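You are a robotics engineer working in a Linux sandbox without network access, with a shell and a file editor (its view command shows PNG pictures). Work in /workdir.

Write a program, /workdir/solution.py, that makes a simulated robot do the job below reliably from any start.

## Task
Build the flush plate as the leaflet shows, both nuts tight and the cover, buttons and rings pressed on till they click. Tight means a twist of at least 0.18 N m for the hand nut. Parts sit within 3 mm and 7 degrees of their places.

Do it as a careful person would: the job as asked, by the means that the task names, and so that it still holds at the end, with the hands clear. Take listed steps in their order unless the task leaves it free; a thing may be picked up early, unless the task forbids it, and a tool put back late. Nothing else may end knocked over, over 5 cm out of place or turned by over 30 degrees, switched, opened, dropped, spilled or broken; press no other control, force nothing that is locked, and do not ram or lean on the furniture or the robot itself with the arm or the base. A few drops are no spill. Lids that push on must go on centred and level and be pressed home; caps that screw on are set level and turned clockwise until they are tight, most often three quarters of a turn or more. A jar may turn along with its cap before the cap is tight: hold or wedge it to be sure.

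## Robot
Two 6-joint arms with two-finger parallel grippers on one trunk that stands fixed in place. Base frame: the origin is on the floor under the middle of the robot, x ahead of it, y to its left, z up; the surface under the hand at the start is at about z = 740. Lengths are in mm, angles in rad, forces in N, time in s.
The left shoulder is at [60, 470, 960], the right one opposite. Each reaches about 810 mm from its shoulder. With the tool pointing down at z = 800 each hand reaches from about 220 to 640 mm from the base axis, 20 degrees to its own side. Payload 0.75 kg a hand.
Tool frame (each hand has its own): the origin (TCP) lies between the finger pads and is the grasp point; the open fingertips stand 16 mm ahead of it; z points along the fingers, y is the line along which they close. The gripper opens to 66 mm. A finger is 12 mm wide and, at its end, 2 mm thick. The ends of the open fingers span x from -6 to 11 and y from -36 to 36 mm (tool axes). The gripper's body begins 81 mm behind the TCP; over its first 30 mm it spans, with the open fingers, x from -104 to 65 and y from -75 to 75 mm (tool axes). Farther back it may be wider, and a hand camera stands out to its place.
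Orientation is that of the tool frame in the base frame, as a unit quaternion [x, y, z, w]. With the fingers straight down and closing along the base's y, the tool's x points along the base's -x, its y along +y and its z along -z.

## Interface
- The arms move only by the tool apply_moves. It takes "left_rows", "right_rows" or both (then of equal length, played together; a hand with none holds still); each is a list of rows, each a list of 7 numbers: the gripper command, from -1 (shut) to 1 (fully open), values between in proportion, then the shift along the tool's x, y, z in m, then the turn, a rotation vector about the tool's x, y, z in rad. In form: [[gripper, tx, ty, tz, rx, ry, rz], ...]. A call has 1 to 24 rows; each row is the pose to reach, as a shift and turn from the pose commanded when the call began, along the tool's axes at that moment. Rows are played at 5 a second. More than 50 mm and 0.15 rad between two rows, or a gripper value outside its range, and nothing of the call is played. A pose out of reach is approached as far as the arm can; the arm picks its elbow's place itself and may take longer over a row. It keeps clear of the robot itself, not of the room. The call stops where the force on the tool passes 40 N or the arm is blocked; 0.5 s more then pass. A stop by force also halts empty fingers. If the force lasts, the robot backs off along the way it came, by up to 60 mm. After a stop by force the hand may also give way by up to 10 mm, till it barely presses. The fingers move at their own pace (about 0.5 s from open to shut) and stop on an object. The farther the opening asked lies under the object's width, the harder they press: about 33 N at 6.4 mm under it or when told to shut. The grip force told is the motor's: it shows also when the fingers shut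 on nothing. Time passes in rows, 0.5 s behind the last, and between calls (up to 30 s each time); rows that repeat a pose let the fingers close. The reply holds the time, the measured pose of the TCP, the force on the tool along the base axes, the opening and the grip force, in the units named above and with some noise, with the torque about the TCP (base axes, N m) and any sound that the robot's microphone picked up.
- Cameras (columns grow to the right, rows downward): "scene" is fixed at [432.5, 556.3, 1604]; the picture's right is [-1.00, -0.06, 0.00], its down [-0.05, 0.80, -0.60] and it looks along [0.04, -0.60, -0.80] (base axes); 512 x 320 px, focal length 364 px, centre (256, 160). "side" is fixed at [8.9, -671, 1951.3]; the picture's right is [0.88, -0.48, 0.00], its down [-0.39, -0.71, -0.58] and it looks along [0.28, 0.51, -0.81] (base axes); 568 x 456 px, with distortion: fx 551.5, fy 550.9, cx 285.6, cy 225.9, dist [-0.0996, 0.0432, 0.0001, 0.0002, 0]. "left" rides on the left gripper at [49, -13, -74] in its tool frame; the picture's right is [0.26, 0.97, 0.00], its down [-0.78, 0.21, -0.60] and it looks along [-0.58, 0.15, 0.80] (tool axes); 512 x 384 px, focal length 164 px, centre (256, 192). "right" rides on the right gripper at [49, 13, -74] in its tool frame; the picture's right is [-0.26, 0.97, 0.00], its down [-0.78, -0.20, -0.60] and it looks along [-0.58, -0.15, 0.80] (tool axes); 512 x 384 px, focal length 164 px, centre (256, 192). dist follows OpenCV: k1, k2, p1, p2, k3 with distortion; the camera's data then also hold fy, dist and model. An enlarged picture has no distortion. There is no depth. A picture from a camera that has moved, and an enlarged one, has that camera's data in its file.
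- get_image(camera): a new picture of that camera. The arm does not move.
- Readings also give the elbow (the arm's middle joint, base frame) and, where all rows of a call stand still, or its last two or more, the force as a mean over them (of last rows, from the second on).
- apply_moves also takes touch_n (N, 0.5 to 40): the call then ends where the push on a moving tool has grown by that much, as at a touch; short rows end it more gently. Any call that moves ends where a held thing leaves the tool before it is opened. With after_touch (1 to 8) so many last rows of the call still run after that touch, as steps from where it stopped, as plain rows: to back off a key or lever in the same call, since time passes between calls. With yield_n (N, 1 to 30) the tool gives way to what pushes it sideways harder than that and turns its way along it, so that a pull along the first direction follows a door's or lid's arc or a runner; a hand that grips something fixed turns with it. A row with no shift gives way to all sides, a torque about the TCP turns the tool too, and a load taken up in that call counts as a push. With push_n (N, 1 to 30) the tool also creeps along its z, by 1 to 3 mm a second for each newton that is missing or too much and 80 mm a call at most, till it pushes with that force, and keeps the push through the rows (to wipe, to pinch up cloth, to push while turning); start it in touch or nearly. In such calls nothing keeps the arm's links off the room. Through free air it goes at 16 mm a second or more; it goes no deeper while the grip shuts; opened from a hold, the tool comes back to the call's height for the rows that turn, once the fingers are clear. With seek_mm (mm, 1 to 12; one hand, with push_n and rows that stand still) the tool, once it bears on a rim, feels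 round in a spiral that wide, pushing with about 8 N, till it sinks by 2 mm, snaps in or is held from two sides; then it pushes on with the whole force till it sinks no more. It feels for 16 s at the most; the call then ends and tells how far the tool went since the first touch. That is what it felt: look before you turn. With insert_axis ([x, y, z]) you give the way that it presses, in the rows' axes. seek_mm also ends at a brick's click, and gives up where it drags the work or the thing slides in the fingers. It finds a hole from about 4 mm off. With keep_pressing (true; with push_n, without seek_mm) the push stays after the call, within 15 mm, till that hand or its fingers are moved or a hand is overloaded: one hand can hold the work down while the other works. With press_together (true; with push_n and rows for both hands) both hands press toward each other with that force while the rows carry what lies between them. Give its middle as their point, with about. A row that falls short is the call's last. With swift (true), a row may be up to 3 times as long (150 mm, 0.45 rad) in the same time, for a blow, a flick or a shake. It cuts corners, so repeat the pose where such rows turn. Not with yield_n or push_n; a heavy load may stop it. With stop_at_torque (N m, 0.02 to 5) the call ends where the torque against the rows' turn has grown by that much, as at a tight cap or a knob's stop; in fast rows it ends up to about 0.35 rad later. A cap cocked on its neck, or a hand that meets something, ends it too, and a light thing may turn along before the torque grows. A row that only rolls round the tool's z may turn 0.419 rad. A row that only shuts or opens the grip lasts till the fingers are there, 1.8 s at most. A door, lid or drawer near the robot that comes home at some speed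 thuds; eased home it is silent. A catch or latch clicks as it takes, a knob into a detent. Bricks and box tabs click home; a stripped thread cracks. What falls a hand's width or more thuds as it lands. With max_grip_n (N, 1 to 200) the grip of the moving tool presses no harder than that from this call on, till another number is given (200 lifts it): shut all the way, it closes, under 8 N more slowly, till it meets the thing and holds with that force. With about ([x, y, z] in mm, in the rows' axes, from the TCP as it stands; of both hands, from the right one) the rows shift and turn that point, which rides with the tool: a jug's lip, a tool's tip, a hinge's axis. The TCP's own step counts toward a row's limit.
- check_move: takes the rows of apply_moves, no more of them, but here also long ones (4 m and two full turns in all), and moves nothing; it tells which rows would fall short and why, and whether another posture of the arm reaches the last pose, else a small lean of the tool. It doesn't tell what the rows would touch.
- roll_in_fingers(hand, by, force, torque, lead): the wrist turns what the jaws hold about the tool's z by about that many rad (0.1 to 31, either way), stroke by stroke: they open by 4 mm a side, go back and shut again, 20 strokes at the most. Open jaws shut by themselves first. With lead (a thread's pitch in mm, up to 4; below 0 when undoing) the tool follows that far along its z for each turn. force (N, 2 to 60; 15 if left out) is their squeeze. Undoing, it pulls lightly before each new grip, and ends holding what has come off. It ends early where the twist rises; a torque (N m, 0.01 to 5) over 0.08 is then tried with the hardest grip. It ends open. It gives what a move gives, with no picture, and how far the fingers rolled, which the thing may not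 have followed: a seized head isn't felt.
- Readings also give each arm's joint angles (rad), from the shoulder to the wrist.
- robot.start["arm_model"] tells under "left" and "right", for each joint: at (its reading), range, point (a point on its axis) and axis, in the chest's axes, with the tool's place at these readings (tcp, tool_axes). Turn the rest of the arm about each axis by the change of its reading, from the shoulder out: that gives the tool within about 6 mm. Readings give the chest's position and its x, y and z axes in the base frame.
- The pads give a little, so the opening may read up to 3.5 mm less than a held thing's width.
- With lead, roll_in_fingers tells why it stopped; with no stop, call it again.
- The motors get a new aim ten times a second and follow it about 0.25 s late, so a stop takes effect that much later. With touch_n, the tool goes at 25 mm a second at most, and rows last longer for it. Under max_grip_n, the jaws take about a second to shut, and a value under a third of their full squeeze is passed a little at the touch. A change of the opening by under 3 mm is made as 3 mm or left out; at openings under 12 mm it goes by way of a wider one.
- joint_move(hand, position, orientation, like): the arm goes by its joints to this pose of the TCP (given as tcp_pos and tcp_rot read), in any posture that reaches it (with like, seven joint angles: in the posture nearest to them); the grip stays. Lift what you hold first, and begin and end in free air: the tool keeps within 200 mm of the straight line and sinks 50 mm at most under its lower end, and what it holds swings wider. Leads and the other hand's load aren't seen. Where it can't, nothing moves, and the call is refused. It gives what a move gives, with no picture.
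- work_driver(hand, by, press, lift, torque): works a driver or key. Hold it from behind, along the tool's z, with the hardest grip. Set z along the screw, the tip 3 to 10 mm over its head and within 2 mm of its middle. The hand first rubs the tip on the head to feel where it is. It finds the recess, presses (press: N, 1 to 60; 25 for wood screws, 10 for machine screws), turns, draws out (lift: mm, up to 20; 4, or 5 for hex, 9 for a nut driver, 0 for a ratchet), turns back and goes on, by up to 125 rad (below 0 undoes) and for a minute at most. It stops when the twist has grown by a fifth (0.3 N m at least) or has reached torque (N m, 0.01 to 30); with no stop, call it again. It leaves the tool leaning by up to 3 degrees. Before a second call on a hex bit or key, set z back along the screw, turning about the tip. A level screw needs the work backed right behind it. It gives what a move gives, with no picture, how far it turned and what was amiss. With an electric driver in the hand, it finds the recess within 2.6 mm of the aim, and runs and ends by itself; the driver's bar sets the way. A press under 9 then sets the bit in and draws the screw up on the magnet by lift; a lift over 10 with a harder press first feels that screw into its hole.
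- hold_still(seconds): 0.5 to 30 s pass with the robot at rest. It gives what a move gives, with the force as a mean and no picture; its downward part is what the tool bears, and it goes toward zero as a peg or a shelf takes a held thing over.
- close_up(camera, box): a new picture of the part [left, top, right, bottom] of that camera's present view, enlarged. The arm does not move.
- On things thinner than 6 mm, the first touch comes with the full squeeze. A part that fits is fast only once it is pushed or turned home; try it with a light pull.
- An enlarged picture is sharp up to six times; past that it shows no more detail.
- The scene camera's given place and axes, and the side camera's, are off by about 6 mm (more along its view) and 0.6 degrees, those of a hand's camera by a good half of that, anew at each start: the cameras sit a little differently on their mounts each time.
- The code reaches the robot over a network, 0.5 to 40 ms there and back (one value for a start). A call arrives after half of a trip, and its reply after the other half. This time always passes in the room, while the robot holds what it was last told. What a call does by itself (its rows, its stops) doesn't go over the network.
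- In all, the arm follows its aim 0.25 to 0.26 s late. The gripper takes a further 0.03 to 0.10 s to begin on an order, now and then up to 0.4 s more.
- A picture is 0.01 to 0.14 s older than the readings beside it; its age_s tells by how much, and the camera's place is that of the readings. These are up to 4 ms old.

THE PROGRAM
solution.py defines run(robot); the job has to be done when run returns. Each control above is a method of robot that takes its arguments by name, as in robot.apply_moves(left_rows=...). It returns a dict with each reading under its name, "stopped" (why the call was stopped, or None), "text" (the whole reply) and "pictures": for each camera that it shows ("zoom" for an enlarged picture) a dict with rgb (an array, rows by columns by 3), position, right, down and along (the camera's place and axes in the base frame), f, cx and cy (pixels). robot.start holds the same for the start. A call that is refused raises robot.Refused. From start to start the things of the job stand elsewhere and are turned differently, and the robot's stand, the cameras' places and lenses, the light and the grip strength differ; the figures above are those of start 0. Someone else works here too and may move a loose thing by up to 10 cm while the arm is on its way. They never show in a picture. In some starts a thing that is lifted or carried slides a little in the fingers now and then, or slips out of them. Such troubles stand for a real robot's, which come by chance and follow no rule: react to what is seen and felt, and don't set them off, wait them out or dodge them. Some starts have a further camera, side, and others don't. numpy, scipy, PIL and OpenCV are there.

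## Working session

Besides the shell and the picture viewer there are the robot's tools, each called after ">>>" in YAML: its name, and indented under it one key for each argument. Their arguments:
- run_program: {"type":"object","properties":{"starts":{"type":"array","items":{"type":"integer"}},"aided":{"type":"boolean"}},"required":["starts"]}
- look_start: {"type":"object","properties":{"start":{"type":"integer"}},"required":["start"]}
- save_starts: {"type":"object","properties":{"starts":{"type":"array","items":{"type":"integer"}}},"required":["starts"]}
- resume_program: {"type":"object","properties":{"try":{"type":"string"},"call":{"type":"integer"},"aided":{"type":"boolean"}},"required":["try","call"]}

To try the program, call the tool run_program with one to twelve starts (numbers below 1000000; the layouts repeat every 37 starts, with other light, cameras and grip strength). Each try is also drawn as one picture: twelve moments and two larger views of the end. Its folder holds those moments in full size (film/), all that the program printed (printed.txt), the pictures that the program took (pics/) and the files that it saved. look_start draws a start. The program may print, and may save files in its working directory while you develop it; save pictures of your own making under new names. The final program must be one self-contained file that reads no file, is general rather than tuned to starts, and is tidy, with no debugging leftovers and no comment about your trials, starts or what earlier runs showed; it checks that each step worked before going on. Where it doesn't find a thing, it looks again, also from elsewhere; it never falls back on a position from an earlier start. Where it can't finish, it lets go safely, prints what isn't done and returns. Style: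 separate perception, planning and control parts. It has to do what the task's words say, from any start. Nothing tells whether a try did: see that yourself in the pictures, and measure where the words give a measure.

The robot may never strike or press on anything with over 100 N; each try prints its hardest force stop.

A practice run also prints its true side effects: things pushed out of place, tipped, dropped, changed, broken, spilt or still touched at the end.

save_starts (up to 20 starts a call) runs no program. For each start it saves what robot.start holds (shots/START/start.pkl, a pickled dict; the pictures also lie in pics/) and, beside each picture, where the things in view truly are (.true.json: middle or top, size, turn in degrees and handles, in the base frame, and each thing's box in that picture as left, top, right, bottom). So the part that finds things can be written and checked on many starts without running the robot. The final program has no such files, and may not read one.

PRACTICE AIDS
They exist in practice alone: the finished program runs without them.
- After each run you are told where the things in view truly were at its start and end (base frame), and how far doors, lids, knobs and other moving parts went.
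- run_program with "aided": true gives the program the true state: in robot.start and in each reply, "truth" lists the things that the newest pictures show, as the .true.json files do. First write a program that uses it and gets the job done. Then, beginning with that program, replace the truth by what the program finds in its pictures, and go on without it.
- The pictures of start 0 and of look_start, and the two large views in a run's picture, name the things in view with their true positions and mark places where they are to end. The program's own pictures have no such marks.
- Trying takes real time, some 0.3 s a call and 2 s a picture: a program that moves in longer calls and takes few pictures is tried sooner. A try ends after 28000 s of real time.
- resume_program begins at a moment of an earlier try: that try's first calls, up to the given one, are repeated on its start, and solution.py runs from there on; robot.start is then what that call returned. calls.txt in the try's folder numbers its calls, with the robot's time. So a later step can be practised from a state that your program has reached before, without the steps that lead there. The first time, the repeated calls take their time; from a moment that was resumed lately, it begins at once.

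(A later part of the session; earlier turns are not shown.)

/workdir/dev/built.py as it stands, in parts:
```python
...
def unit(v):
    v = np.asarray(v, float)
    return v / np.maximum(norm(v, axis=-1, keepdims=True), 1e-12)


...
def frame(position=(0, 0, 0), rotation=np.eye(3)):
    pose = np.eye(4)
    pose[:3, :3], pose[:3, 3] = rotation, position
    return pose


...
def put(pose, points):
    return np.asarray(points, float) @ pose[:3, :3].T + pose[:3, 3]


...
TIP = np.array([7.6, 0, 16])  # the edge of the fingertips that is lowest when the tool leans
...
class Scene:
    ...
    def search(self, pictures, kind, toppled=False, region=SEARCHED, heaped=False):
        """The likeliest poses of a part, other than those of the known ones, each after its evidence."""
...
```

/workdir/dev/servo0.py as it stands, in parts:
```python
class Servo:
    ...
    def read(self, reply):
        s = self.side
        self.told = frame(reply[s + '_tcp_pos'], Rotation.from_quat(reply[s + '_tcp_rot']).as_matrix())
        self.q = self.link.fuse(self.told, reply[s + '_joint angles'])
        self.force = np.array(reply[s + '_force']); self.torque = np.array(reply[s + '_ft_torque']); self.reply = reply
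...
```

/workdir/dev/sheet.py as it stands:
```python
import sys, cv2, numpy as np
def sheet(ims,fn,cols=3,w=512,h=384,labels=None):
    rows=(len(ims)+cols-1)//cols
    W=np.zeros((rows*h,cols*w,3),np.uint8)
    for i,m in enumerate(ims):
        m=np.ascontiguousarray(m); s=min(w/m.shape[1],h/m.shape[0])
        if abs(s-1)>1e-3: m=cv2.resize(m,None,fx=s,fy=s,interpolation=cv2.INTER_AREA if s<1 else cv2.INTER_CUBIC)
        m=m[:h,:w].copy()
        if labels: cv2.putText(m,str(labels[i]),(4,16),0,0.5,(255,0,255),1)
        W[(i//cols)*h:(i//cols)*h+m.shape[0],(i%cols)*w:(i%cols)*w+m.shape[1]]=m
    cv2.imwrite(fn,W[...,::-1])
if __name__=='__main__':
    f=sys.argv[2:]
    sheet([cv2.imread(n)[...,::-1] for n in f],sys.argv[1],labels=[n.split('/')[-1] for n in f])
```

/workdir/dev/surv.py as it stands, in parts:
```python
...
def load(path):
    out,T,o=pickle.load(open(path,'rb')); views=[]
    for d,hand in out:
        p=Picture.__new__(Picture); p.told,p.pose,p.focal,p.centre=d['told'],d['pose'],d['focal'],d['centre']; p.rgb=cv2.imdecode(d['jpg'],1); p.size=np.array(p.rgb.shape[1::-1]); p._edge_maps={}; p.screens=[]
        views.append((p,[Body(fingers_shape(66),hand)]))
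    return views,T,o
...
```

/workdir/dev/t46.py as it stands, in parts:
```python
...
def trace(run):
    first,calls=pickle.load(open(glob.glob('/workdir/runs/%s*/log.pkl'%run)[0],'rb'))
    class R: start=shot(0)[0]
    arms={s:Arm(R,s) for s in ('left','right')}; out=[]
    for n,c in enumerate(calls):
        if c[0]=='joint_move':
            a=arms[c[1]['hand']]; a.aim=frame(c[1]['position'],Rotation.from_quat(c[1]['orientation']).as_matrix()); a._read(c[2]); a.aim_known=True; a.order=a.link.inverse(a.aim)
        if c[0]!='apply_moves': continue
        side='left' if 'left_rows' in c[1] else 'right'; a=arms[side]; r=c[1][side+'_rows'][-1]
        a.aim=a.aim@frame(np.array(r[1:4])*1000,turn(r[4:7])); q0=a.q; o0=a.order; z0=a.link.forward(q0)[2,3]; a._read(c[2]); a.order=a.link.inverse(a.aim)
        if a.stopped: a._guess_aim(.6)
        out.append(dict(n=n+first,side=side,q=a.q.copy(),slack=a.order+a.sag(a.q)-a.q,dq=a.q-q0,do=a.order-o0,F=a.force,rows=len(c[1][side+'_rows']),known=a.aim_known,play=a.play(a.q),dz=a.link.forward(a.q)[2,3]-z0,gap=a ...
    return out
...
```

>>> resume_program:
  try: "064_start555026"
  call: 765
  aided: true

```text
start 555026: the program ran to its end; ended at 1106 s after 2 calls; force stops 0; side effects: none; picture: runs/068_start555026/film.png
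truly, at the start (base frame, mm): cross brace middle [707.0, 305.0, 764.0], turned -90.0 degrees; red push rod middle [462.0, 41.0, 766.0], turned -118.0 degrees; return spring middle [448.0, 105.0, 756.0], turned 100.0 degrees; blue push rod middle [519.0, 234.0, 766.0], turned 66.0 degrees; return spring middle [499.0, 378.0, 756.0], turned 17.0 degrees; hand nut middle [475.0, 253.0, 757.0], turned -145.0 degrees; large flush button middle [424.0, -59.0, 761.0], turned 139.0 degrees; hand nut middle [591.0, 372.0, 757.0], turned 126.0 degrees; small flush button middle [447.0, -170.0, 761.0], turned 134.0 degrees; cover plate middle [596.0, -169.0, 767.0], turned -90.0 degrees; large trim ring middle [600.0, 261.0, 754.0], turned -115.0 degrees; small trim ring middle [443.0, -244.0, 754.0], turned -66.0 degrees; back plate middle [572.0, 65.0, 769.0], turned -90.0 degrees; flush plate board middle [602.0, 55.0, 749.0], turned -90.0 degrees; guest soap middle [485.0, -330.0, 751.0], turned -90.0 degrees; flush plate leaflet middle [734.0, -5.0, 897.0], turned -90.0 degrees
truly, at the end (base frame, mm): large flush button middle [570.0, 110.0, 793.0], turned 172.0 degrees; small flush button middle [569.0, 22.0, 800.0], turned 39.0 degrees; cover plate middle [570.0, 68.0, 777.0], turned -90.0 degrees; large trim ring middle [570.0, 110.0, 796.0], turned -130.0 degrees; small trim ring middle [568.0, 22.0, 800.0], turned -151.0 degrees; back plate middle [570.0, 68.0, 769.0], turned -90.0 degrees; flush plate board middle [600.0, 58.0, 749.0], turned -90.0 degrees; flush plate leaflet middle [732.0, -3.0, 897.0], turned -90.0 degrees; guest soap middle [485.0, -330.0, 751.0], turned -90.0 degrees; green guest tray left front ear middle [472.0, -458.0, 741.0],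 turned to -0.0 degrees (shut 90.0, open 0.0); lip balm tin middle [568.0, -330.0, 750.0], turned -90.0 degrees; green guest tray left inner wall middle [548.0, -412.0, 741.0], turned to -0.0 degrees (shut 90.0, open 0.0); green guest tray left wall top middle [548.0, -435.0, 741.0], turned to -0.0 degrees (shut 90.0, open 0.0); hand lotion middle [655.0, -330.0, 776.0], turned -90.0 degrees; green guest tray front wall middle [471.0, -585.0, 741.0], turned to -0.0 degrees (shut 90.0, open 0.0); green guest tray left outer wall middle [548.0, -458.0, 741.0], turned to 0.0 degrees (shut 90.0, open 0.0)
truly, parts that move: green guest tray left front ear turns from 90 (shut) to 0 (open) degrees: -0 at the start, -0 to -0 on the way, -0 at the end; green guest tray left inner wall turns from 90 (shut) to 0 (open) degrees: -0 at the start, -0 to -0 on the way, -0 at the end; green guest tray left wall top turns from 90 (shut) to 0 (open) degrees: -0 at the start, -0 to -0 on the way, -0 at the end; green guest tray front wall turns from 90 (shut) to 0 (open) degrees: -0 at the start, -0 to -0 on the way, -0 at the end; green guest tray left outer wall turns from 90 (shut) to 0 (open) degrees: 0 at the start, 0 to 0 on the way, 0 at the end
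{'stopped': None, 'clock': 1106.3, 'left_tcp_pos': [567.4, 36.2, 849.9], 'left_tcp_rot': [0.257, 0.922, -0.07, 0.28], 'left_force': [1.3, -1.4, -5.4], 'left_ft_torque': [-0.16, -0.23, -0.05], 'left_finger_gap': 39.0, 'left_grip_force': 0.1, 'left_joint angles': [0.745, 0.897, 0.0, 0.958, -0.192, 0.721, 0.309], 'left_elbow': [260.0, 285.9, 1101.0], "left joints allow a turn about the tool's z of": [3.316, -2.618]}
small flush button [569.0, 22.0, 800.0] 34
cover plate [570.0, 68.0, 777.0] 0
small trim ring [568.0, 22.0, 800.0] 29
back plate [570.0, 68.0, 769.0] 0
```

```bash
cd /workdir; cp dev/solution_063.py solution.py; python - <<'E'
import glob,cv2,numpy as np
ims=[]
for r in ('065','066','067','068'):
    f=sorted(glob.glob(f'runs/{r}_start555026/pics/*zoom.png'))[-1]; im=cv2.resize(cv2.imread(f),(800,600),interpolation=cv2.INTER_CUBIC); cv2.putText(im,r,(5,25),0,.9,(0,0,255),2); ims.append(im)
cv2.imwrite('/tmp/s.png',np.vstack([np.hstack(ims[:2]),np.hstack(ims[2:])]))
E
grep -n "^TIP\|^PINCH\|def fingers_shape" -A3 src/*.py | head -40; grep -n "def ring_shape" -A14 src/b_model.py; grep -n "def button_shape" -A10 src/b_model.py; grep -n "def fingers_shape" -A25 src/b_model.py
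```

```text
src/b_model.py:255:PINCH = np.array([2.6, 0, 10])  # the middle of the pads' ends, in the tool frame
src/b_model.py:256:TIP = np.array([7.6, 0, 16])  # the edge of the fingertips that is lowest when the tool leans
src/b_model.py-257-
src/b_model.py-258-
src/b_model.py-259-def finger_corners(gap, side):
--
src/b_model.py:266:def fingers_shape(gap):
src/b_model.py-267-    shape = Shape()
src/b_model.py-268-    for side in (-1, 1):
src/b_model.py-269-        corners = finger_corners(gap, side)
247:def ring_shape(radius):
248-    bore, spigot = radius - 5.8, radius - 3
249-    shape = Shape().lathe([(bore, 5), (bore, 0.7), (bore + 0.7, 0), (spigot, 0), (spigot, 5), (radius - 0.7, 5),
250-                           (radius, 5.6), (radius, 10.15), (radius - 0.8, 11), (bore + 0.8, 11), (bore, 10.15),
251-                           (bore, 5)])
252-    return shape.tube(bore, radius, 5, 11).tube(bore, spigot, 0, 5)
253-
254-
255-PINCH = np.array([2.6, 0, 10])  # the middle of the pads' ends, in the tool frame
256-TIP = np.array([7.6, 0, 16])  # the edge of the fingertips that is lowest when the tool leans
257-
258-
259-def finger_corners(gap, side):
260-    """Corners of a finger's cross-sections, from its tip to its root, in the tool frame."""
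261-    sections = [(16, -2.4, 7.6, -0.1, 1.7), (-24, -16.6, 15.5, 3.95, 20), (-48, -25, 27, 5, 36), (-85, -30, 27, 5, 36)]
240:def button_shape(radius):
241-    edge = radius + 0.15
242-    shape = Shape().lathe([(0, 0), (10, 0), (10, 10), (edge - 1.3, 10), (edge, 11.3), (edge, 22.5),
243-                           (edge - 1.55, 24), (0, 24)])
244-    return shape.tube(0, radius, 10, 24).tube(0, 10, 0, 10)
245-
246-
247-def ring_shape(radius):
248-    bore, spigot = radius - 5.8, radius - 3
249-    shape = Shape().lathe([(bore, 5), (bore, 0.7), (bore + 0.7, 0), (spigot, 0), (spigot, 5), (radius - 0.7, 5),
250-                           (radius, 5.6), (radius, 10.15), (radius - 0.8, 11), (bore + 0.8, 11), (bore, 10.15),
266:def fingers_shape(gap):
267-    shape = Shape()
268-    for side in (-1, 1):
269-        corners = finger_corners(gap, side)
270-        tip, base = corners[:2]
271-        faces = np.cross(np.roll(tip, -1, 0) - tip, base - tip)
272-        faces *= np.sign(((tip - corners[:2].mean((0, 1))) * faces).sum(1))[:, None]
273-        for k in range(4):
274-            shape.line(tip[k], tip[(k + 1) % 4], faces[k], Z, 0.5).line(tip[k], base[k], faces[k - 1], faces[k], 0.5)
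275-        shape.hull(corners[:2].reshape(-1, 3)).hull(corners[1:].reshape(-1, 3))
276-    return shape
277-
278-
279-def box_points(low, high, spacing):
280-    """Points on the faces of a box, at most a spacing apart."""
281-    axes = [np.linspace(a, b, int((b - a) / spacing) + 2) for a, b in zip(low, high)]
282-    points = np.stack(np.meshgrid(*axes), -1).reshape(-1, 3)
283-    return points[(np.isclose(points, low) | np.isclose(points, high)).any(1)]
284-
285-
286-# Boxes round the gripper's body, its camera, its bracket and the wrist, and how finely to sample each.
287-HAND_BOXES = [((-32, -77, -100), (32, 77, -66), 12), ((30, -30, -105), (66, 30, -70), 12),
288-              ((-116, -24, -140), (-40, 24, -92), 16), ((-40, -36, -235), (36, 36, -100), 24)]
289-HAND_POINTS = np.vstack([box_points(*box) for box in HAND_BOXES])
290-
291-
```

View /tmp/s.png

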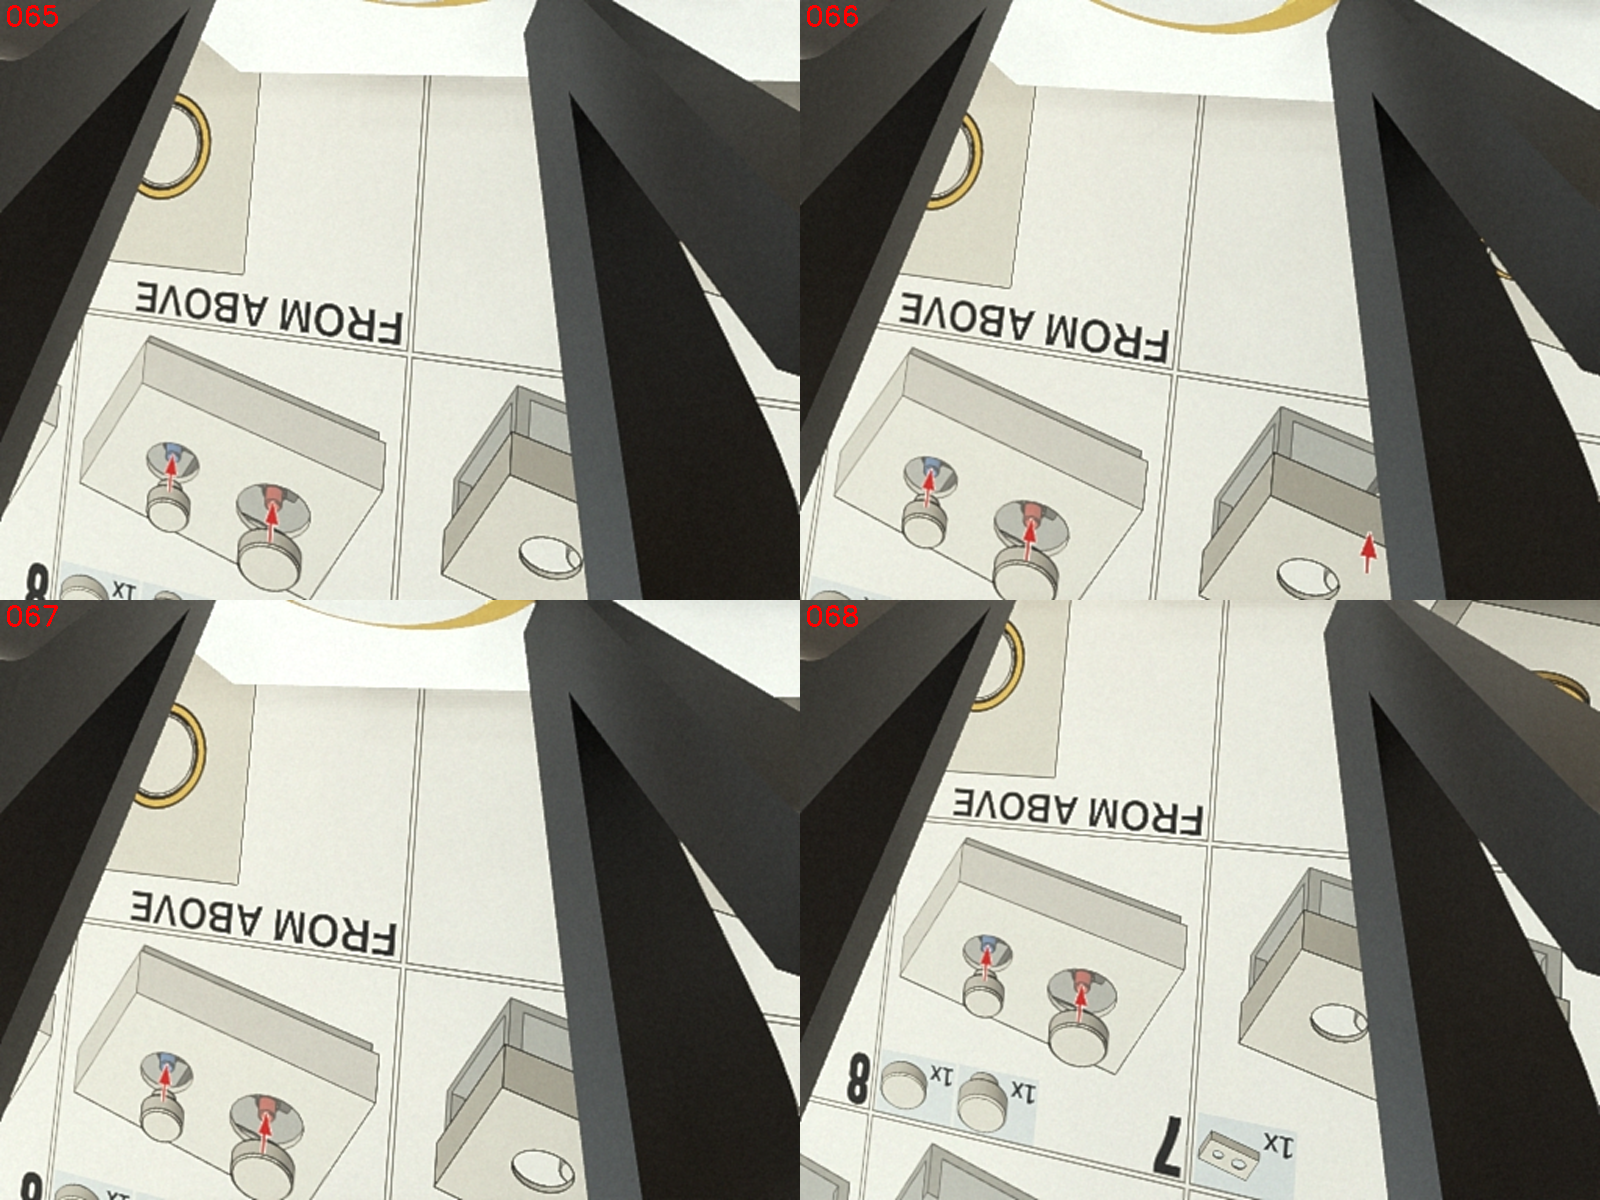

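```bash
cd /workdir && python - <<'E'
import glob,cv2,numpy as np
ims=[]
for r in ('065','066','067','068'):
    f=sorted(glob.glob(f'runs/{r}_start555026/pics/*left.png'))[-1]; im=cv2.imread(f)[105:195,196:316]; im=cv2.resize(im,(800,600),interpolation=cv2.INTER_CUBIC); cv2.putText(im,r,(5,25),0,.9,(0,0,255),2); ims.append(im)
cv2.imwrite('/tmp/s.png',np.vstack([np.hstack(ims[:2]),np.hstack(ims[2:])]))
E
```

```text
(no output)
```

View /tmp/s.png

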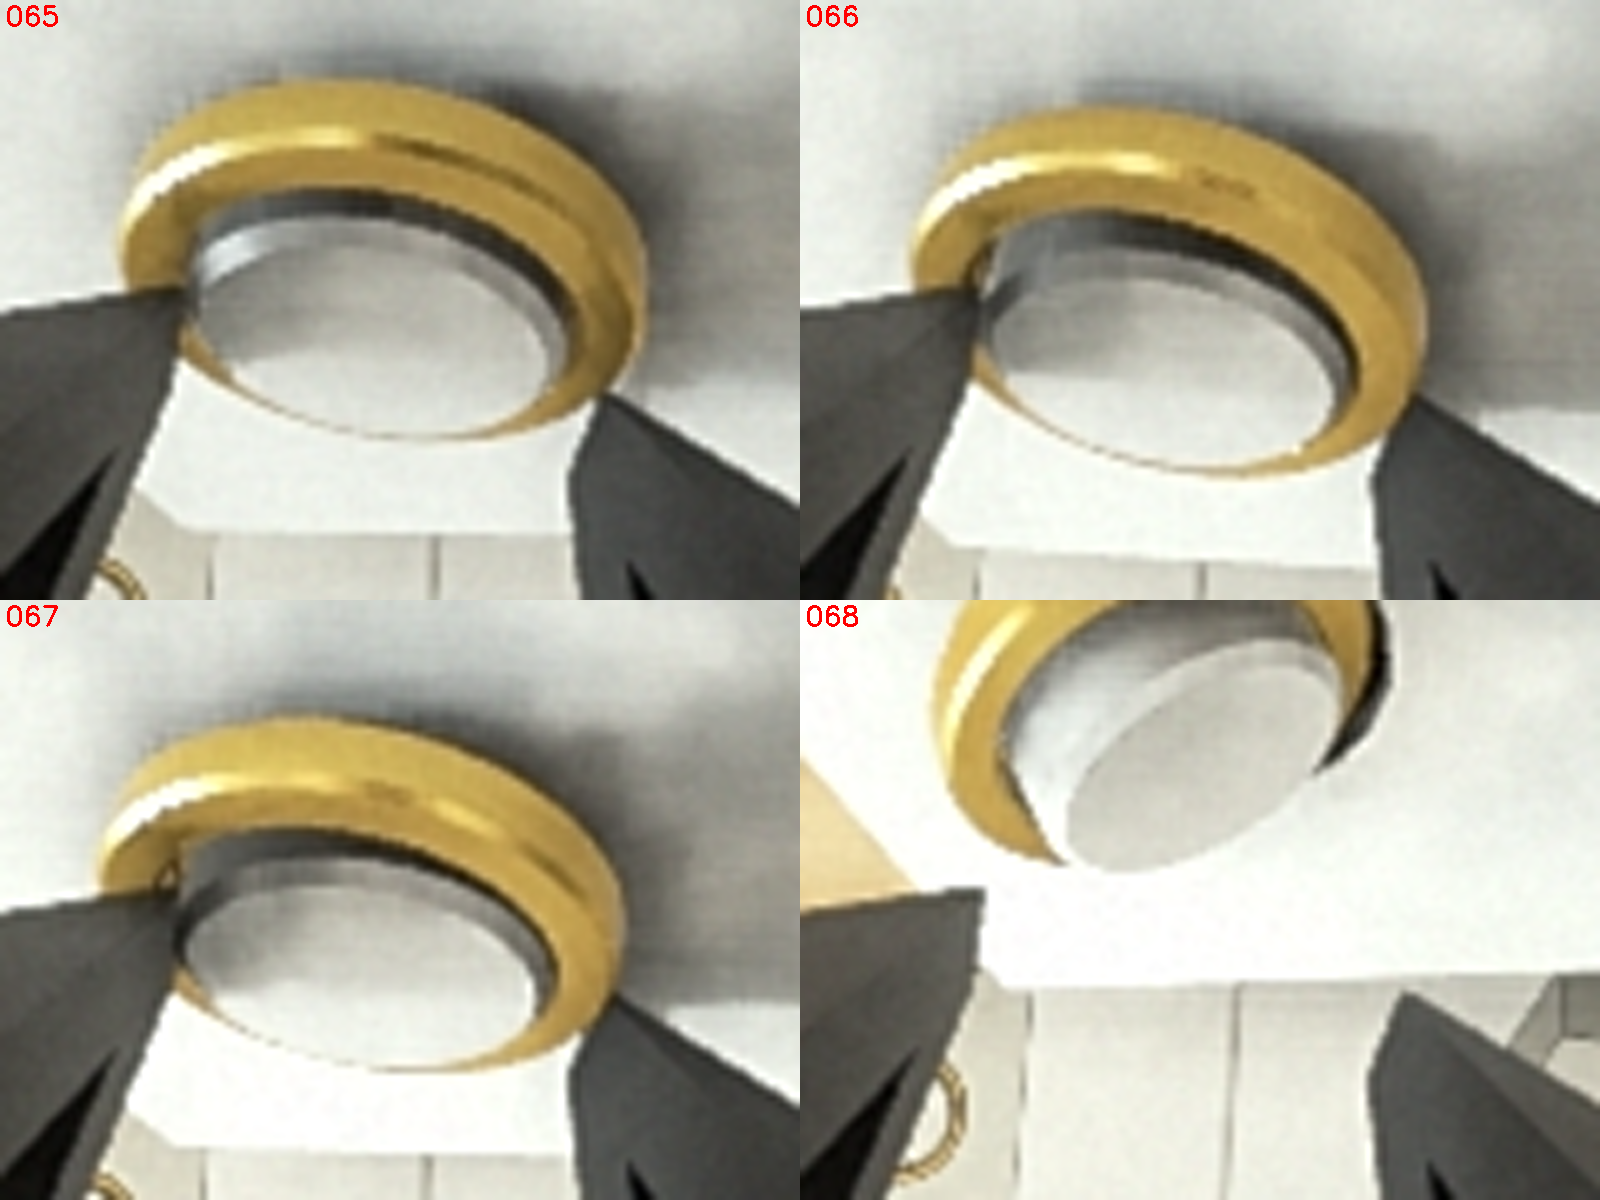

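```bash
cd /workdir && cat dev/harness.py; cat src/d_tell.py | sed -n 1,400p
```

```text
"""dev harness: logging, checkpoints, resume"""
import sys,pickle,os,time,io,json,glob
sys.path.insert(0,'/workdir/dev')
import built
from built import *
from sheet import sheet
np.set_printoptions(precision=2,suppress=True,linewidth=200)
MR=np.array([1,1,1,1e3,1e3,1e3])
KINDS={n:v for n,v in vars(built).items() if isinstance(v,Kind)}
class Log:
    def __init__(s,robot,first=0):
        s._r=robot; s.start=robot.start; s.Refused=robot.Refused; s.calls=[('start',{},robot.start,None)]; s.first=first; s.tag=None; s.truth={}; s._t(robot.start)
    def _t(s,r):
        if r.get('truth'): s.last_truth=r['truth']
    @property
    def n(s): return s.first+len(s.calls)-1
    def __getattr__(s,k):
        f=getattr(s._r,k)
        def g(**kw):
            r=f(**kw); s._t(r); c=dict(r)
            if c.get('pictures'):
                c['pictures']={n:dict(p,rgb=cv2.imencode('.jpg',p['rgb'],[1,97])[1]) for n,p in c['pictures'].items()}
            s.calls.append((k,kw,c,s.tag)); return r
        return g
    def save(s): pickle.dump((s.first,s.calls),open('log.pkl','wb'))
def load_log(run):
    first,calls=pickle.load(open((glob.glob('/workdir/runs/%s/log.pkl'%run) or glob.glob('/workdir/runs/%s*/log.pkl'%run))[0],'rb'))
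    for c in calls[1:]:
        for p in (c[2].get('pictures') or {}).values(): p['rgb']=cv2.imdecode(p['rgb'],1)
    return first,calls
def dump(job,name):
    ids={id(v):('kind',n) for n,v in KINDS.items()}; ids.update({id(v.shape):('shape',n) for n,v in KINDS.items()}); ids[id(job.robot)]=('robot',''); ids[id(job.robot.Refused)]=('refused','')
    class P(pickle.Pickler):
        def persistent_id(s,o): return ids.get(id(o))
    P(open('ck_%04d_%s.pkl'%(job.robot.n,name.replace(' ','_')),'wb')).dump(job)
def restore(robot,run,name):
    f=sorted(glob.glob('/workdir/runs/%s/ck_*%s*.pkl'%(run,name)) or glob.glob('/workdir/runs/%s*/ck_*%s*.pkl'%(run,name)))[-1]; R=Log(robot,int(f.split('ck_')[1][:4])) if robot else None
    class U(pickle.Unpickler):
        def persistent_load(s,i): return R if i[0]=='robot' else (robot.Refused if robot else Trouble) if i[0]=='refused' else KINDS[i[1]] if i[0]=='kind' else KINDS[i[1]].shape
    job=U(open(f,'rb')).load()
    for p in job.scene.parts: p.__dict__.setdefault('secured',False); p.__dict__.setdefault('sought_at',[]); p.__dict__.setdefault('leeway',1.6 if p.kind in RINGS else 3.)
    job.troubles=(Trouble,robot.Refused if robot else Trouble,np.linalg.LinAlgError)
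    for a in job.arms:
        if robot and not hasattr(a,'aim_known'):
            a.link.low[2]=.12; a._read(robot.start if a.side+'_tcp_pos' in robot.start else robot.hold_still(seconds=.5)); a._guess_aim(1)
    return job
def draw(pic,bodies,screens=(),scale=2,spacing=4,im=None,col=(0,255,0)):
    if im is None: im=cv2.resize(pic.rgb.clip(0,255).astype(np.uint8),None,fx=scale,fy=scale,interpolation=cv2.INTER_CUBIC)
    o=Outline(pic,bodies,screens,spacing)
    for p,w in zip(o.pixels,o.weights):
        cv2.circle(im,tuple(int(round(x*16)) for x in ((p+.5)*scale-.5)),int(7*scale),col if w>.9 else (255,0,255),-1,cv2.LINE_AA,4)
    return im
def shot(n):
    s=pickle.load(open('/workdir/shots/%d/start.pkl'%n,'rb')); T=list({(t['name'],tuple(t['centre'])):t for f in glob.glob('/workdir/shots/%d/pics/*.true.json'%n) for t in json.load(open(f))['things']}.values())
    return s,T
def origin(T):
    for name,d in (('back plate',(0,0)),('flush plate board',(30,-10))):
        for t in T:
            if t['name']==name: return np.array([t['centre'][0]-d[0],t['centre'][1]-d[1],749.])
TRUTH={'far hand nut':'hand nut','near hand nut':'hand nut','spring on the red rod':'return spring','spring on the blue rod':'return spring'}


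SEARCHED = np.array([[-175.0, -460.0], [215.0, 440.0]])
SURE, LIKELY, DOUBTFUL = 0.42, 0.3, 0.25  # evidence for a part


def tilt_trust(kind):
    """How far a part's outline is to be believed about its tilt: a spring's coils slant by themselves."""
    return 0.05 if kind is SPRING else 1.0


def spots_to_check(part, *finds):
    """Where to look more closely for a part: where it was last, then the best of each list of
    finds in turn, first those that have not been looked at yet."""
    def apart(spot, others):
        return all(norm(spot - other) > 25 for other in others)

    ranked = [(rank, put(pose, part.kind.middle)) for found in finds
              for rank, (evidence, pose) in enumerate(found) if evidence > 0.6 * DOUBTFUL]
    spots = [] if part.last_seen is None else [np.r_[part.last_seen[:2, 3], 20]]
    for _, spot in sorted(ranked, key=lambda one: (not apart(one[1], part.sought_at), one[0])):
        if apart(spot, spots):
            spots.append(spot)
    return spots[:4]


class Scene:
    """What is believed about the work place, and how the hands' pictures keep it up to date."""

    def __init__(self):
        self.plate, self.board, self.leaflet = Body(plate_shape()), Body(board_shape()), Body(leaflet_shape())
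        self.furniture = [Body(fixtures_shape()), Body(room_shape())]
        self.parts = parts_list()

    @property
    def fixed(self):
        return [self.plate, self.board, self.leaflet]

    @property
    def lying(self):
        """The parts that are known to lie somewhere, built in or loose."""
        return [part for part in self.parts if part.pose is not None]

    def things(self, but=None):
        return self.fixed + [part for part in self.lying if part is not but]

    def obstacles(self, but=None):
        return self.things(but) + self.furniture

    @staticmethod
    def hand(arm):
        """The fingers of a hand and what they hold."""
        bodies = [Body(fingers_shape(arm.gap), arm.pose)]
        return bodies + [Body(arm.load.shape, arm.pose @ arm.hold)] if arm.load else bodies

    def locate(self, arm, pictures, close=False):
        """Finds the camera in the work frame; from close by, by the assembly alone."""
        if not close and len(arm.calibration.sights) < 3:
            self.locate(arm, pictures, close=True)
        marks = [self.plate] + [part for part in self.lying if part.seated and part.kind is not SPRING]
        marks += [] if close else [self.board, self.leaflet]
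        others, camera = [body for body in self.things() if body not in marks], pictures[-1].pose
        cov = arm.calibration.camera_cov(arm.q) * 1.5 + spread(0.5, 0.001)
        vague = np.trace(cov[:3, :3]) > 10 ** 2
        match, jumped = None, False
        for attempt in range(8 if vague else 3):
            wider = attempt > (3 if vague else 0)
            doubt = cov + wider * Calibration.JUMP
            trial = Match(pictures, marks, doubt, camera[:3, 3], self.hand(arm), others, attempt)
            if match is None or trial.share > match.share + 0.06 * wider:
                match, jumped = trial, wider
            if match.share > 0.55 and attempt >= 2 * vague:
                break
        if match.share > (0.5 if vague or jumped else 0.3):
            arm.calibration.learn(arm.q, inv(match.moved(np.eye(4))) @ camera, match.information, jumped)
        for picture in pictures:
            picture.pose = arm.calibration.camera(arm.q)

    def locate_by_load(self, arm, pictures):
        """Finds a hand by its load, in the other hand's pictures."""
        (fingers, load), camera = self.hand(arm), arm.calibration.camera(arm.q)
        screens = self.things() + [fingers, Body(hand_shape(), arm.pose)]
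        match = Match(pictures, [load], spread(3, 0.015), camera[:3, 3], screens)
        if match.share > 0.4:
            arm.calibration.learn(arm.q, match.moved(camera), match.information)

    def match_part(self, pictures, part, shift, tilt):
        """Matches a part that lies as believed, give or take these shifts and tilts."""
        tilt *= tilt_trust(part.kind)
        cov = spread(shift, (tilt, tilt, 0.05 if tilt_of(part.pose) > 0.05 else 0 if part.kind.round else 0.03))
        return Match(pictures, [part], cov, put(part.pose, part.kind.middle), self.things(part))

    def match_load(self, arm, pictures, slide):
        """Matches what a hand holds. It can slide along the pads and pivot between them, and may
        have done so by much more than expected."""
        fingers, load = self.hand(arm)
        axes, best = np.kron(np.eye(2), fingers.pose[:3, :3]), None
        for picture in pictures:
            picture.screens = [fingers]
        for attempt, width in enumerate((slide, 3, 3, 7, 7)):
            cov = axes @ spread((width, 0.4, width), (0.012, 0.03 * width * tilt_trust(arm.load.kind), 0.012)) @ axes.T
            match = Match(pictures, [load], cov, put(fingers.pose, PINCH), self.things(), seed=attempt)
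            if best is None or match.share > best.share + 0.04:
                best = match
            if best.share > 0.65:
                break
        return best

    def prepare(self, arm, picture):
        """Readies a picture for searching: notes where the hand was, and the board's colour."""
        picture.screens = self.hand(arm)
        points = grid(BOARD[0], (100, BOARD[1, 1]), 8).reshape(-1, 2) @ np.eye(2, 3)
        points = points[picture.shows(points, self.things(self.board))]
        if len(points) > 40:
            colours = picture.colours(points[None])[0]
            warmth = colours[:, 0] - colours[:, 2]
            arm.wood = np.median(colours[warmth >= np.median(warmth)], axis=0)
        picture.wood = arm.wood
        return picture

    def evidence(self, pictures, kind, pose, bodies):
        """How surely pictures show a part near a pose (0 to 1, or None if none shows that place),
        and its best pose. A like part among the bodies does not count."""
        middle = put(pose, kind.middle)
        near = sorted((p for p in pictures if p.shows(put(pose, kind.core), bodies).mean() > 0.5),
                      key=lambda p: norm(p.pose[:3, 3] - middle) / p.focal)[:3]
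        if not near:
            return None, pose
        if kind.round:
            covs = [spread(2, 0.2) if tilt_of(pose) > 0.05 else spread((2, 2, 1), (0.01, 0.01, 0))]
        else:
            covs = [spread(5, (tilt, tilt, 0.1)) for tilt in (0.03, 0.15, 0.25)]
        match = None
        for cov in covs:
            trial = Match(near, [Body(kind.shape, pose)], cov, middle, bodies)
            match = trial if match is None or trial.share > match.share + 0.08 else match
            if match.share > 0.6:
                break
        pose, twins = match.moved(pose), [body for body in bodies if body.shape is kind.shape]
        if any(norm(put(twin.pose, kind.middle) - put(pose, kind.middle)) < kind.radius for twin in twins):
            return 0.0, pose
        core = put(pose, kind.core)
        colours = [p.likeness(core[None, shown], kind.colour) for p in near if (shown := p.shows(core, bodies)).any()]
        return match.share * min(1, 0.2 + 1.6 * np.mean(colours or [0])), pose

    def restfulness(self, kind, pose):
        """How far it is to be believed (0 to 1) that a part rests in a pose, neither afloat nor sunk in."""
        if (clearance(put(pose, kind.core), self.things()) < -1).mean() > 0.3:
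            return 0.0
        gap = clearance(put(pose, kind.shape.edges[:, :3]), self.obstacles()).min()
        return 1 - 0.3 * np.clip(abs(gap) - (1.5 if kind.round else 4), 0, 1.5)

    def review(self, pictures, reach=np.inf):
        """Forgets the places of those loose parts that pictures from near by do not show there."""
        for part in self.lying:
            near = [p for p in pictures if norm(p.pose[:3, 3] - part.pose[:3, 3]) < reach
                    and p.shows(put(part.pose, part.kind.core), self.things(part)).all()]
            if near and not part.seated and self.evidence(near, part.kind, part.pose, self.things(part))[0] < DOUBTFUL:
                part.lose()

    def resting_places(self, kind, region, spacing, heaped):
        """Points of a region on which a part may lie: on the wide flat tops, or also on other things."""
        cells = grid(*region, spacing).reshape(-1, 2)
        fitted = [part for part in self.lying if part.seated]
        cells = cells[relief(cells, self.furniture[1:] + [self.leaflet]) < 0]
        tops = relief(cells, [self.plate, self.board, *self.furniture, *fitted])
        floors = np.where(((cells > BOARD[0] - 2) & (cells < BOARD[1] + 2)).all(1), 0, COUNTER)
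        floors = np.where((np.abs(cells) < PLATE_HALF).all(1), PLATE_TOP, floors)
        for cover in (part for part in self.lying if part.kind is COVER):
            on_it = (np.abs(put(inv(cover.pose), cells @ np.eye(2, 3))[:, :2]) < COVER_HALF).all(1)
            floors = np.where(on_it, cover.pose[2, 3] + COVER.height, floors)
        places = [np.c_[cells, floors + (8 if kind is BRACE else 0)]]
        if heaped:
            high = np.flatnonzero(tops > floors + 3)
            near = cKDTree(cells[high]).query(cells)[0] < kind.radius if len(high) else []
            places += [np.c_[cells, floors + height][near] for height in (-8, 6, 12, 18, 24, 30)]
        places = np.vstack(places)
        for part in (part for part in self.lying if not part.seated):
            local = put(inv(part.pose), places + kind.middle)
            away = norm(local[:, :2], axis=1) - part.kind.radius if part.kind.round else part.shape.distance(local)
            places = places[away >= 0]
        return places

    def search(self, pictures, kind, toppled=False, region=SEARCHED, heaped=False):
        """The likeliest poses of a part, other than those of the known ones, each after its evidence."""
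        bodies, spacing = self.things(), 2.5 if kind.round else 6.0
        places = self.resting_places(kind, region, spacing, heaped)
        middles = places + kind.middle
        shown = np.array([p.shows(middles, bodies) * (p.focal / norm(middles - p.pose[:3, 3], axis=1)).clip(0, 1.5) ** 2
                          for p in pictures])
        attitudes = kind.attitudes(toppled)
        scores = np.array([scan_for(kind, attitude, places, spacing, pictures, shown) for attitude in attitudes])
        found, least = [], 0.5 * scores.max(initial=0)
        while len(found) < (8 if toppled else 4) and scores.max(initial=0) > least:
            k, n = np.unravel_index(scores.argmax(), scores.shape)
            evidence, pose = self.evidence(pictures, kind, shifted(attitudes[k], places[n]), bodies)
            found.append(((evidence or 0) * self.restfulness(kind, pose), pose))
            alike = [np.trace(other[:3, :3].T @ attitudes[k][:3, :3]) > 2.6 for other in attitudes]
            scores[np.ix_(alike, norm(places - places[n], axis=1) < 0.5 * kind.radius + 6)] = 0
        return sorted(found, key=lambda one: -one[0])
```

```bash
cd /workdir && cat src/c_kin.py; sed -n 370,440p src/b_model.py
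```

```text
class Linkage:
    """Closed-form kinematics of one arm, in the base frame.

    The joints are: waist, shoulder, elbow, forearm roll, wrist pitch and hand roll. All are zero
    with the arm stretched out level along x; the pitches count downward."""

    TOOL = np.array([[0.0, 0, 1], [0, 1, 0], [-1, 0, 0]])

    def __init__(self, model, chest):
        self.used = [k for k, (low, high) in enumerate(model['range']) if high > low]
        points, tcp = np.array(model['point']) + chest, np.array(model['tcp']) + chest
        self.shoulder = points[1]
        self.upper = norm(points[3] - points[1])
        self.fore = norm(points[5] - points[3])
        self.hand = norm(tcp - points[5])
        q = self.inverse(frame(tcp, np.transpose(model['tool_axes'])))
        self.sign = np.sign((self.chain(q)[2] * np.array(model['axis'])[self.used]).sum(1))
        self.zero = q - self.sign * np.array(model['at'])[self.used]
        self.low, self.high = np.sort(self.sign * np.array(model['range'])[self.used].T + self.zero, axis=0)
        self.low[2] = 0.12  # the elbow stays bent upward

    def chain(self, q):
        """The tool's pose, and a point on and the direction of each joint's axis."""
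        rotation, point, points, axes = np.eye(3), self.shoulder, [], []
        for angle, axis, length in zip(q, (Z, Y, Y, X, Y, X), (0, self.upper, self.fore, 0, self.hand, 0)):
            points.append(point)
            axes.append(rotation @ axis)
            rotation = rotation @ turn(axis * angle)
            point = point + rotation[:, 0] * length
        return frame(point, rotation @ self.TOOL), np.array(points), np.array(axes)

    def forward(self, q):
        return self.chain(q)[0]

    def jacobian(self, q, point=None):
        """Step of the tool, about a point that rides with it, per turn of each joint."""
        pose, points, axes = self.chain(q)
        point = pose[:3, 3] if point is None else point
        return np.vstack([np.cross(axes, point - points).T, axes.T])

    def stretch(self, pose):
        """Distance from the shoulder to the wrist."""
        return norm(pose[..., :3, 3] - pose[..., :3, 2] * self.hand - self.shoulder, axis=-1)

    def overhang(self, q):
        """Level distance from the shoulder to the wrist."""
        return self.upper * np.cos(q[1]) + self.fore * np.cos(q[1] + q[2])

    def inverse(self, pose):
        x, y, z = pose[:3, 3] - pose[:3, 2] * self.hand - self.shoulder
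        cosine = (x * x + y * y + z * z - self.upper ** 2 - self.fore ** 2) / (2 * self.upper * self.fore)
        waist, elbow = np.arctan2(y, x), np.arccos(np.clip(cosine, -1, 0.999))
        shoulder = -np.arctan2(z, np.hypot(x, y)) - np.arctan2(self.fore * np.sin(elbow),
                                                               self.upper + self.fore * np.cos(elbow))
        r = (turn(Z * waist) @ turn(Y * (shoulder + elbow))).T @ pose[:3, :3] @ self.TOOL.T
        return np.array([waist, shoulder, elbow, np.arctan2(r[1, 0], -r[2, 0]),
                         np.arccos(np.clip(r[0, 0], -1, 1)), np.arctan2(r[0, 1], r[0, 2])])

    def fuse(self, pose, angles):
        """Joint angles that agree best with a reading of the tool's pose and of the joints."""
        q = self.sign * np.array(angles)[self.used] + self.zero
        weight = np.r_[[1 / 0.06] * 3, [1 / 0.0006] * 3]
        rows = np.vstack([self.jacobian(q) * weight[:, None], np.eye(6) / 0.0008])
        misfit = np.r_[step_between(self.forward(q), pose) * weight, np.zeros(6)]
        return q + np.linalg.lstsq(rows, misfit, rcond=None)[0]


def pointing(heading, tilt):
    """Tool orientation: the fingers close level and lean toward the heading by the tilt."""
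    return turn(Z * heading) @ turn(-Y * tilt) @ np.diag([-1.0, 1, -1])


class Part(Body):
    """A part: where it is believed to be, and where it belongs.

    On its way down it first meets what takes it at the height `entry`, and comes to rest at the
    height `rest`, give or take its `leeway`, until it is screwed or pressed home."""

    def __init__(self, name, kind, place, entry, rest, home):
        super().__init__(kind.shape)
        self.name, self.kind, self.seat, self.entry, self.rest = name, kind, level(*place, home), entry, rest
        self.leeway = 1.6 if kind in RINGS else 3.0
        self.pose, self.seated, self.secured, self.tries = None, False, False, 0
        self.last_seen, self.sought_at = None, []

    def lose(self):
        self.pose, self.seated, self.last_seen, self.sought_at = None, False, self.pose, []

    @property
    def in_place(self):
        """Whether it lies on what takes it, about as far down as it goes by itself."""
        if self.pose is None:
            return False
        if self.kind is SPRING:  # coils show their place less exactly, but this near they must be round the rod
            return norm((self.pose - self.seat)[:3, 3]) < 8
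        return self.lines_up(self.pose, self.rest + self.leeway, self.leeway / 20)

    def round_button(self, pose):
        """Whether it is a ring that has its button in it at this pose, though it may have missed its hole."""
        return self.kind in RINGS and self.lines_up(pose, self.entry - 4, 0.3, 6)

    def lines_up(self, pose, height, tilt, shift=3.0):
        """Whether a pose is in line with its place, within this height, tilt and shift."""
        turned = 0 if self.kind.round else np.abs(wrap(yaw_of(pose) - np.array(self.kind.spins))).min()
        return (norm(pose[:2, 3] - self.seat[:2, 3]) < shift and self.seat[2, 3] - 3 < pose[2, 3] < height
                and tilt_of(pose) < tilt and turned < 0.06)

    @property
    def proud(self):
        """How far it stands above its home."""
        return self.pose[2, 3] - self.seat[2, 3]

    def at(self, height):
        return raised(self.seat, height - self.seat[2, 3])

    def corners(self, pose=None):
        reach = self.kind.radius * (1 if self.kind.round else 0.8)
        return put(self.pose if pose is None else pose,
                   [(x, y, z) for x in (-reach, reach) for y in (-reach, reach) for z in (0, self.kind.height)])


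def parts_list():
    """The parts in the leaflet's order."""
    middle, red, blue = (0, 0), (0, PITCH), (0, -PITCH)
    return [Part('cross brace', BRACE, middle, STUD_TOP, 8, 8),
            Part('far hand nut', NUT, (PITCH, 0), STUD_TOP, 24, 18),
            Part('near hand nut', NUT, (-PITCH, 0), STUD_TOP, 24, 18),
            Part('red push rod', RED_ROD, red, SOCKET_TOP, 8, 8),
            Part('blue push rod', BLUE_ROD, blue, SOCKET_TOP, 8, 8),
            Part('spring on the red rod', SPRING, red, 42, 18, 18),
            Part('spring on the blue rod', SPRING, blue, 42, 18, 18),
            Part('cover plate', COVER, middle, POST_TOP, 10, 9),
            Part('large flush button', LARGE_BUTTON, red, 42, 33, 32),
            Part('small flush button', SMALL_BUTTON, blue, 42, 33, 32),
            Part('large trim ring', LARGE_RING, red, 56, 42, 41),
            Part('small trim ring', SMALL_RING, blue, 56, 42, 41)]
```

```bash
cd /workdir/dev && ls ../runs | awk -F_ '{print $1}' | uniq -c | tail -32 | tr '\n' ' '; ls ../runs/05*/log.pkl | wc -l; cat > t60.py <<'E'
"""ring presses in the dev logs: how the fingertips move from the hover to the touch"""
from harness import *
import re
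for d in sorted(glob.glob('/workdir/runs/05[0-9]_*/log.pkl')):
    first,calls=pickle.load(open(d,'rb')); L=open(d[:-7]+'o.txt').read().split('\n')
    for i,l in enumerate(L):
        if 'PRESS' in l and 'ring' in l:
            up=next((m for m in L[i:i+8] if ' up ' in m),None)
            if not up: continue
            n=int(up[1:up.index(']')])-first; e=np.array(up[up.rindex('[')+1:up.rindex(']')].split(),float); h=float(re.search(r'h (-?[\d.]+)',up).group(1))
            side='left' if 'left_rows' in calls[n+1][1] else 'right'
            def P(k):
                r=calls[k][2]; return frame(r[side+'_tcp_pos'],Rotation.from_quat(r[side+'_tcp_rot']).as_matrix())
            k=n
            while side+'_tcp_pos' not in calls[k][2]: k-=1
            P0=P(k); y=unit(P0[:3,1]*(1,1,0)); x=np.cross(y,Z); out=[]
            for k in range(n+1,n+10):
                dd=put(P(k),TIP)-put(P0,TIP)-e[:3]; r=calls[k][2]
                out.append('%.1f/%.1f/%.1f'%(dd@x,dd@y,dd[2]))
                if r.get('heard'): out.append('CLICK'); break
            print(d.split('/')[-2],l.split()[2],side[0],'tilt %2.0f'%np.degrees(np.arccos(-P0[2,2])),'h %.1f e %.1f/%.1f'%(h,-e[:3]@x,-e[:3]@y),'|',out[0],out[min(1,len(out)-1)],out[-2],out[-1],len(out)-1)
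E
python t60.py
```

```text
      1 035       4 036      10 037       8 038       8 039       8 040       8 041       1 042       8 043       8 044       1 045       1 046       2 047       4 048       1 049       1 050       1 051       1 052       8 053       8 054       6 055       8 056       8 058       8 059       8 060       8 061       8 063       8 064       1 065       1 066       1 067       1 068 17
052_start48 small l tilt 12 h 2.4 e -1.1/-0.2 | 0.3/0.2/-3.0 0.4/0.3/-3.3 -0.1/0.8/-4.4 CLICK 4
053_start56 large l tilt  1 h 2.0 e -0.2/0.2 | 0.7/1.1/-4.2 0.7/1.3/-4.0 0.2/1.6/-4.9 CLICK 4
053_start56 small l tilt  4 h 2.8 e -0.7/0.5 | -0.2/0.8/-4.1 -0.4/1.1/-4.2 -0.8/1.6/-4.9 CLICK 4
053_start57 large r tilt 21 h 4.7 e 0.9/-0.4 | -1.3/0.2/-5.8 -1.4/0.2/-6.1 -2.7/-0.4/-7.4 CLICK 6
053_start57 small r tilt 11 h 4.5 e -0.8/0.4 | -0.8/0.7/-5.8 -0.8/0.6/-5.8 -1.2/0.8/-6.9 CLICK 4
053_start59 large l tilt 19 h 2.0 e -0.6/-0.0 | -0.7/0.0/-2.7 -1.0/0.1/-2.8 -1.8/0.1/-4.1 CLICK 4
053_start59 small r tilt 23 h 3.2 e 0.1/-0.1 | 0.7/-0.1/-3.2 0.5/-0.1/-3.2 -1.4/-0.2/-4.0 CLICK 4
053_start79 large l tilt  6 h 1.9 e -0.8/0.5 | 1.1/0.5/-3.8 1.0/0.5/-3.9 1.1/0.7/-5.0 CLICK 5
053_start79 small l tilt 17 h 5.9 e -0.4/0.7 | -0.8/1.1/-7.2 -0.7/1.0/-7.5 -1.4/1.1/-8.3 CLICK 4
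053_start81 large r tilt 37 h 1.3 e 0.4/-0.1 | 1.1/0.1/-2.3 0.7/0.0/-2.6 -2.4/-0.0/-4.1 CLICK 5
053_start81 small r tilt 27 h 1.7 e -0.4/-0.0 | 0.4/-0.8/-2.7 0.1/-0.6/-2.8 -0.9/-0.6/-4.4 CLICK 4
053_start82 large l tilt  5 h 3.6 e -1.0/0.3 | 0.0/-0.9/-4.4 -0.0/-0.9/-4.5 -0.2/-0.5/-5.8 CLICK 4
053_start82 small l tilt  4 h 4.2 e 0.6/-0.4 | 1.1/0.6/-2.4 1.0/0.3/-2.5 1.0/-0.3/-2.6 1.0/0.0/-2.2 8
053_start82 small l tilt  4 h 4.4 e -0.8/-0.9 | -0.2/0.2/-5.3 -0.3/0.1/-5.3 -0.6/0.1/-6.2 CLICK 4
053_start85 large l tilt  7 h 2.3 e -0.4/1.0 | 0.1/0.5/-4.3 0.3/0.5/-4.7 0.6/0.6/-5.9 CLICK 5
053_start85 small l tilt 12 h 3.3 e -0.8/-0.3 | -0.6/-0.3/-4.3 -0.5/-0.2/-4.5 -0.9/0.2/-5.9 CLICK 4
053_start86 large l tilt  4 h 4.3 e 0.4/-0.1 | -0.4/0.1/-5.5 -0.3/0.3/-5.5 -0.6/0.8/-6.3 CLICK 5
053_start86 small l tilt 14 h 6.3 e -0.5/-0.9 | -1.5/-0.5/-7.3 -1.7/-0.4/-7.4 -2.5/-0.0/-8.4 CLICK 4
```

>>> save_starts:
  starts: [555026]

```text
shots/555026: start.pkl, pics/000_scene.true.json, pics/000_right.true.json, pics/000_left.true.json, pics/000_side.true.json
```

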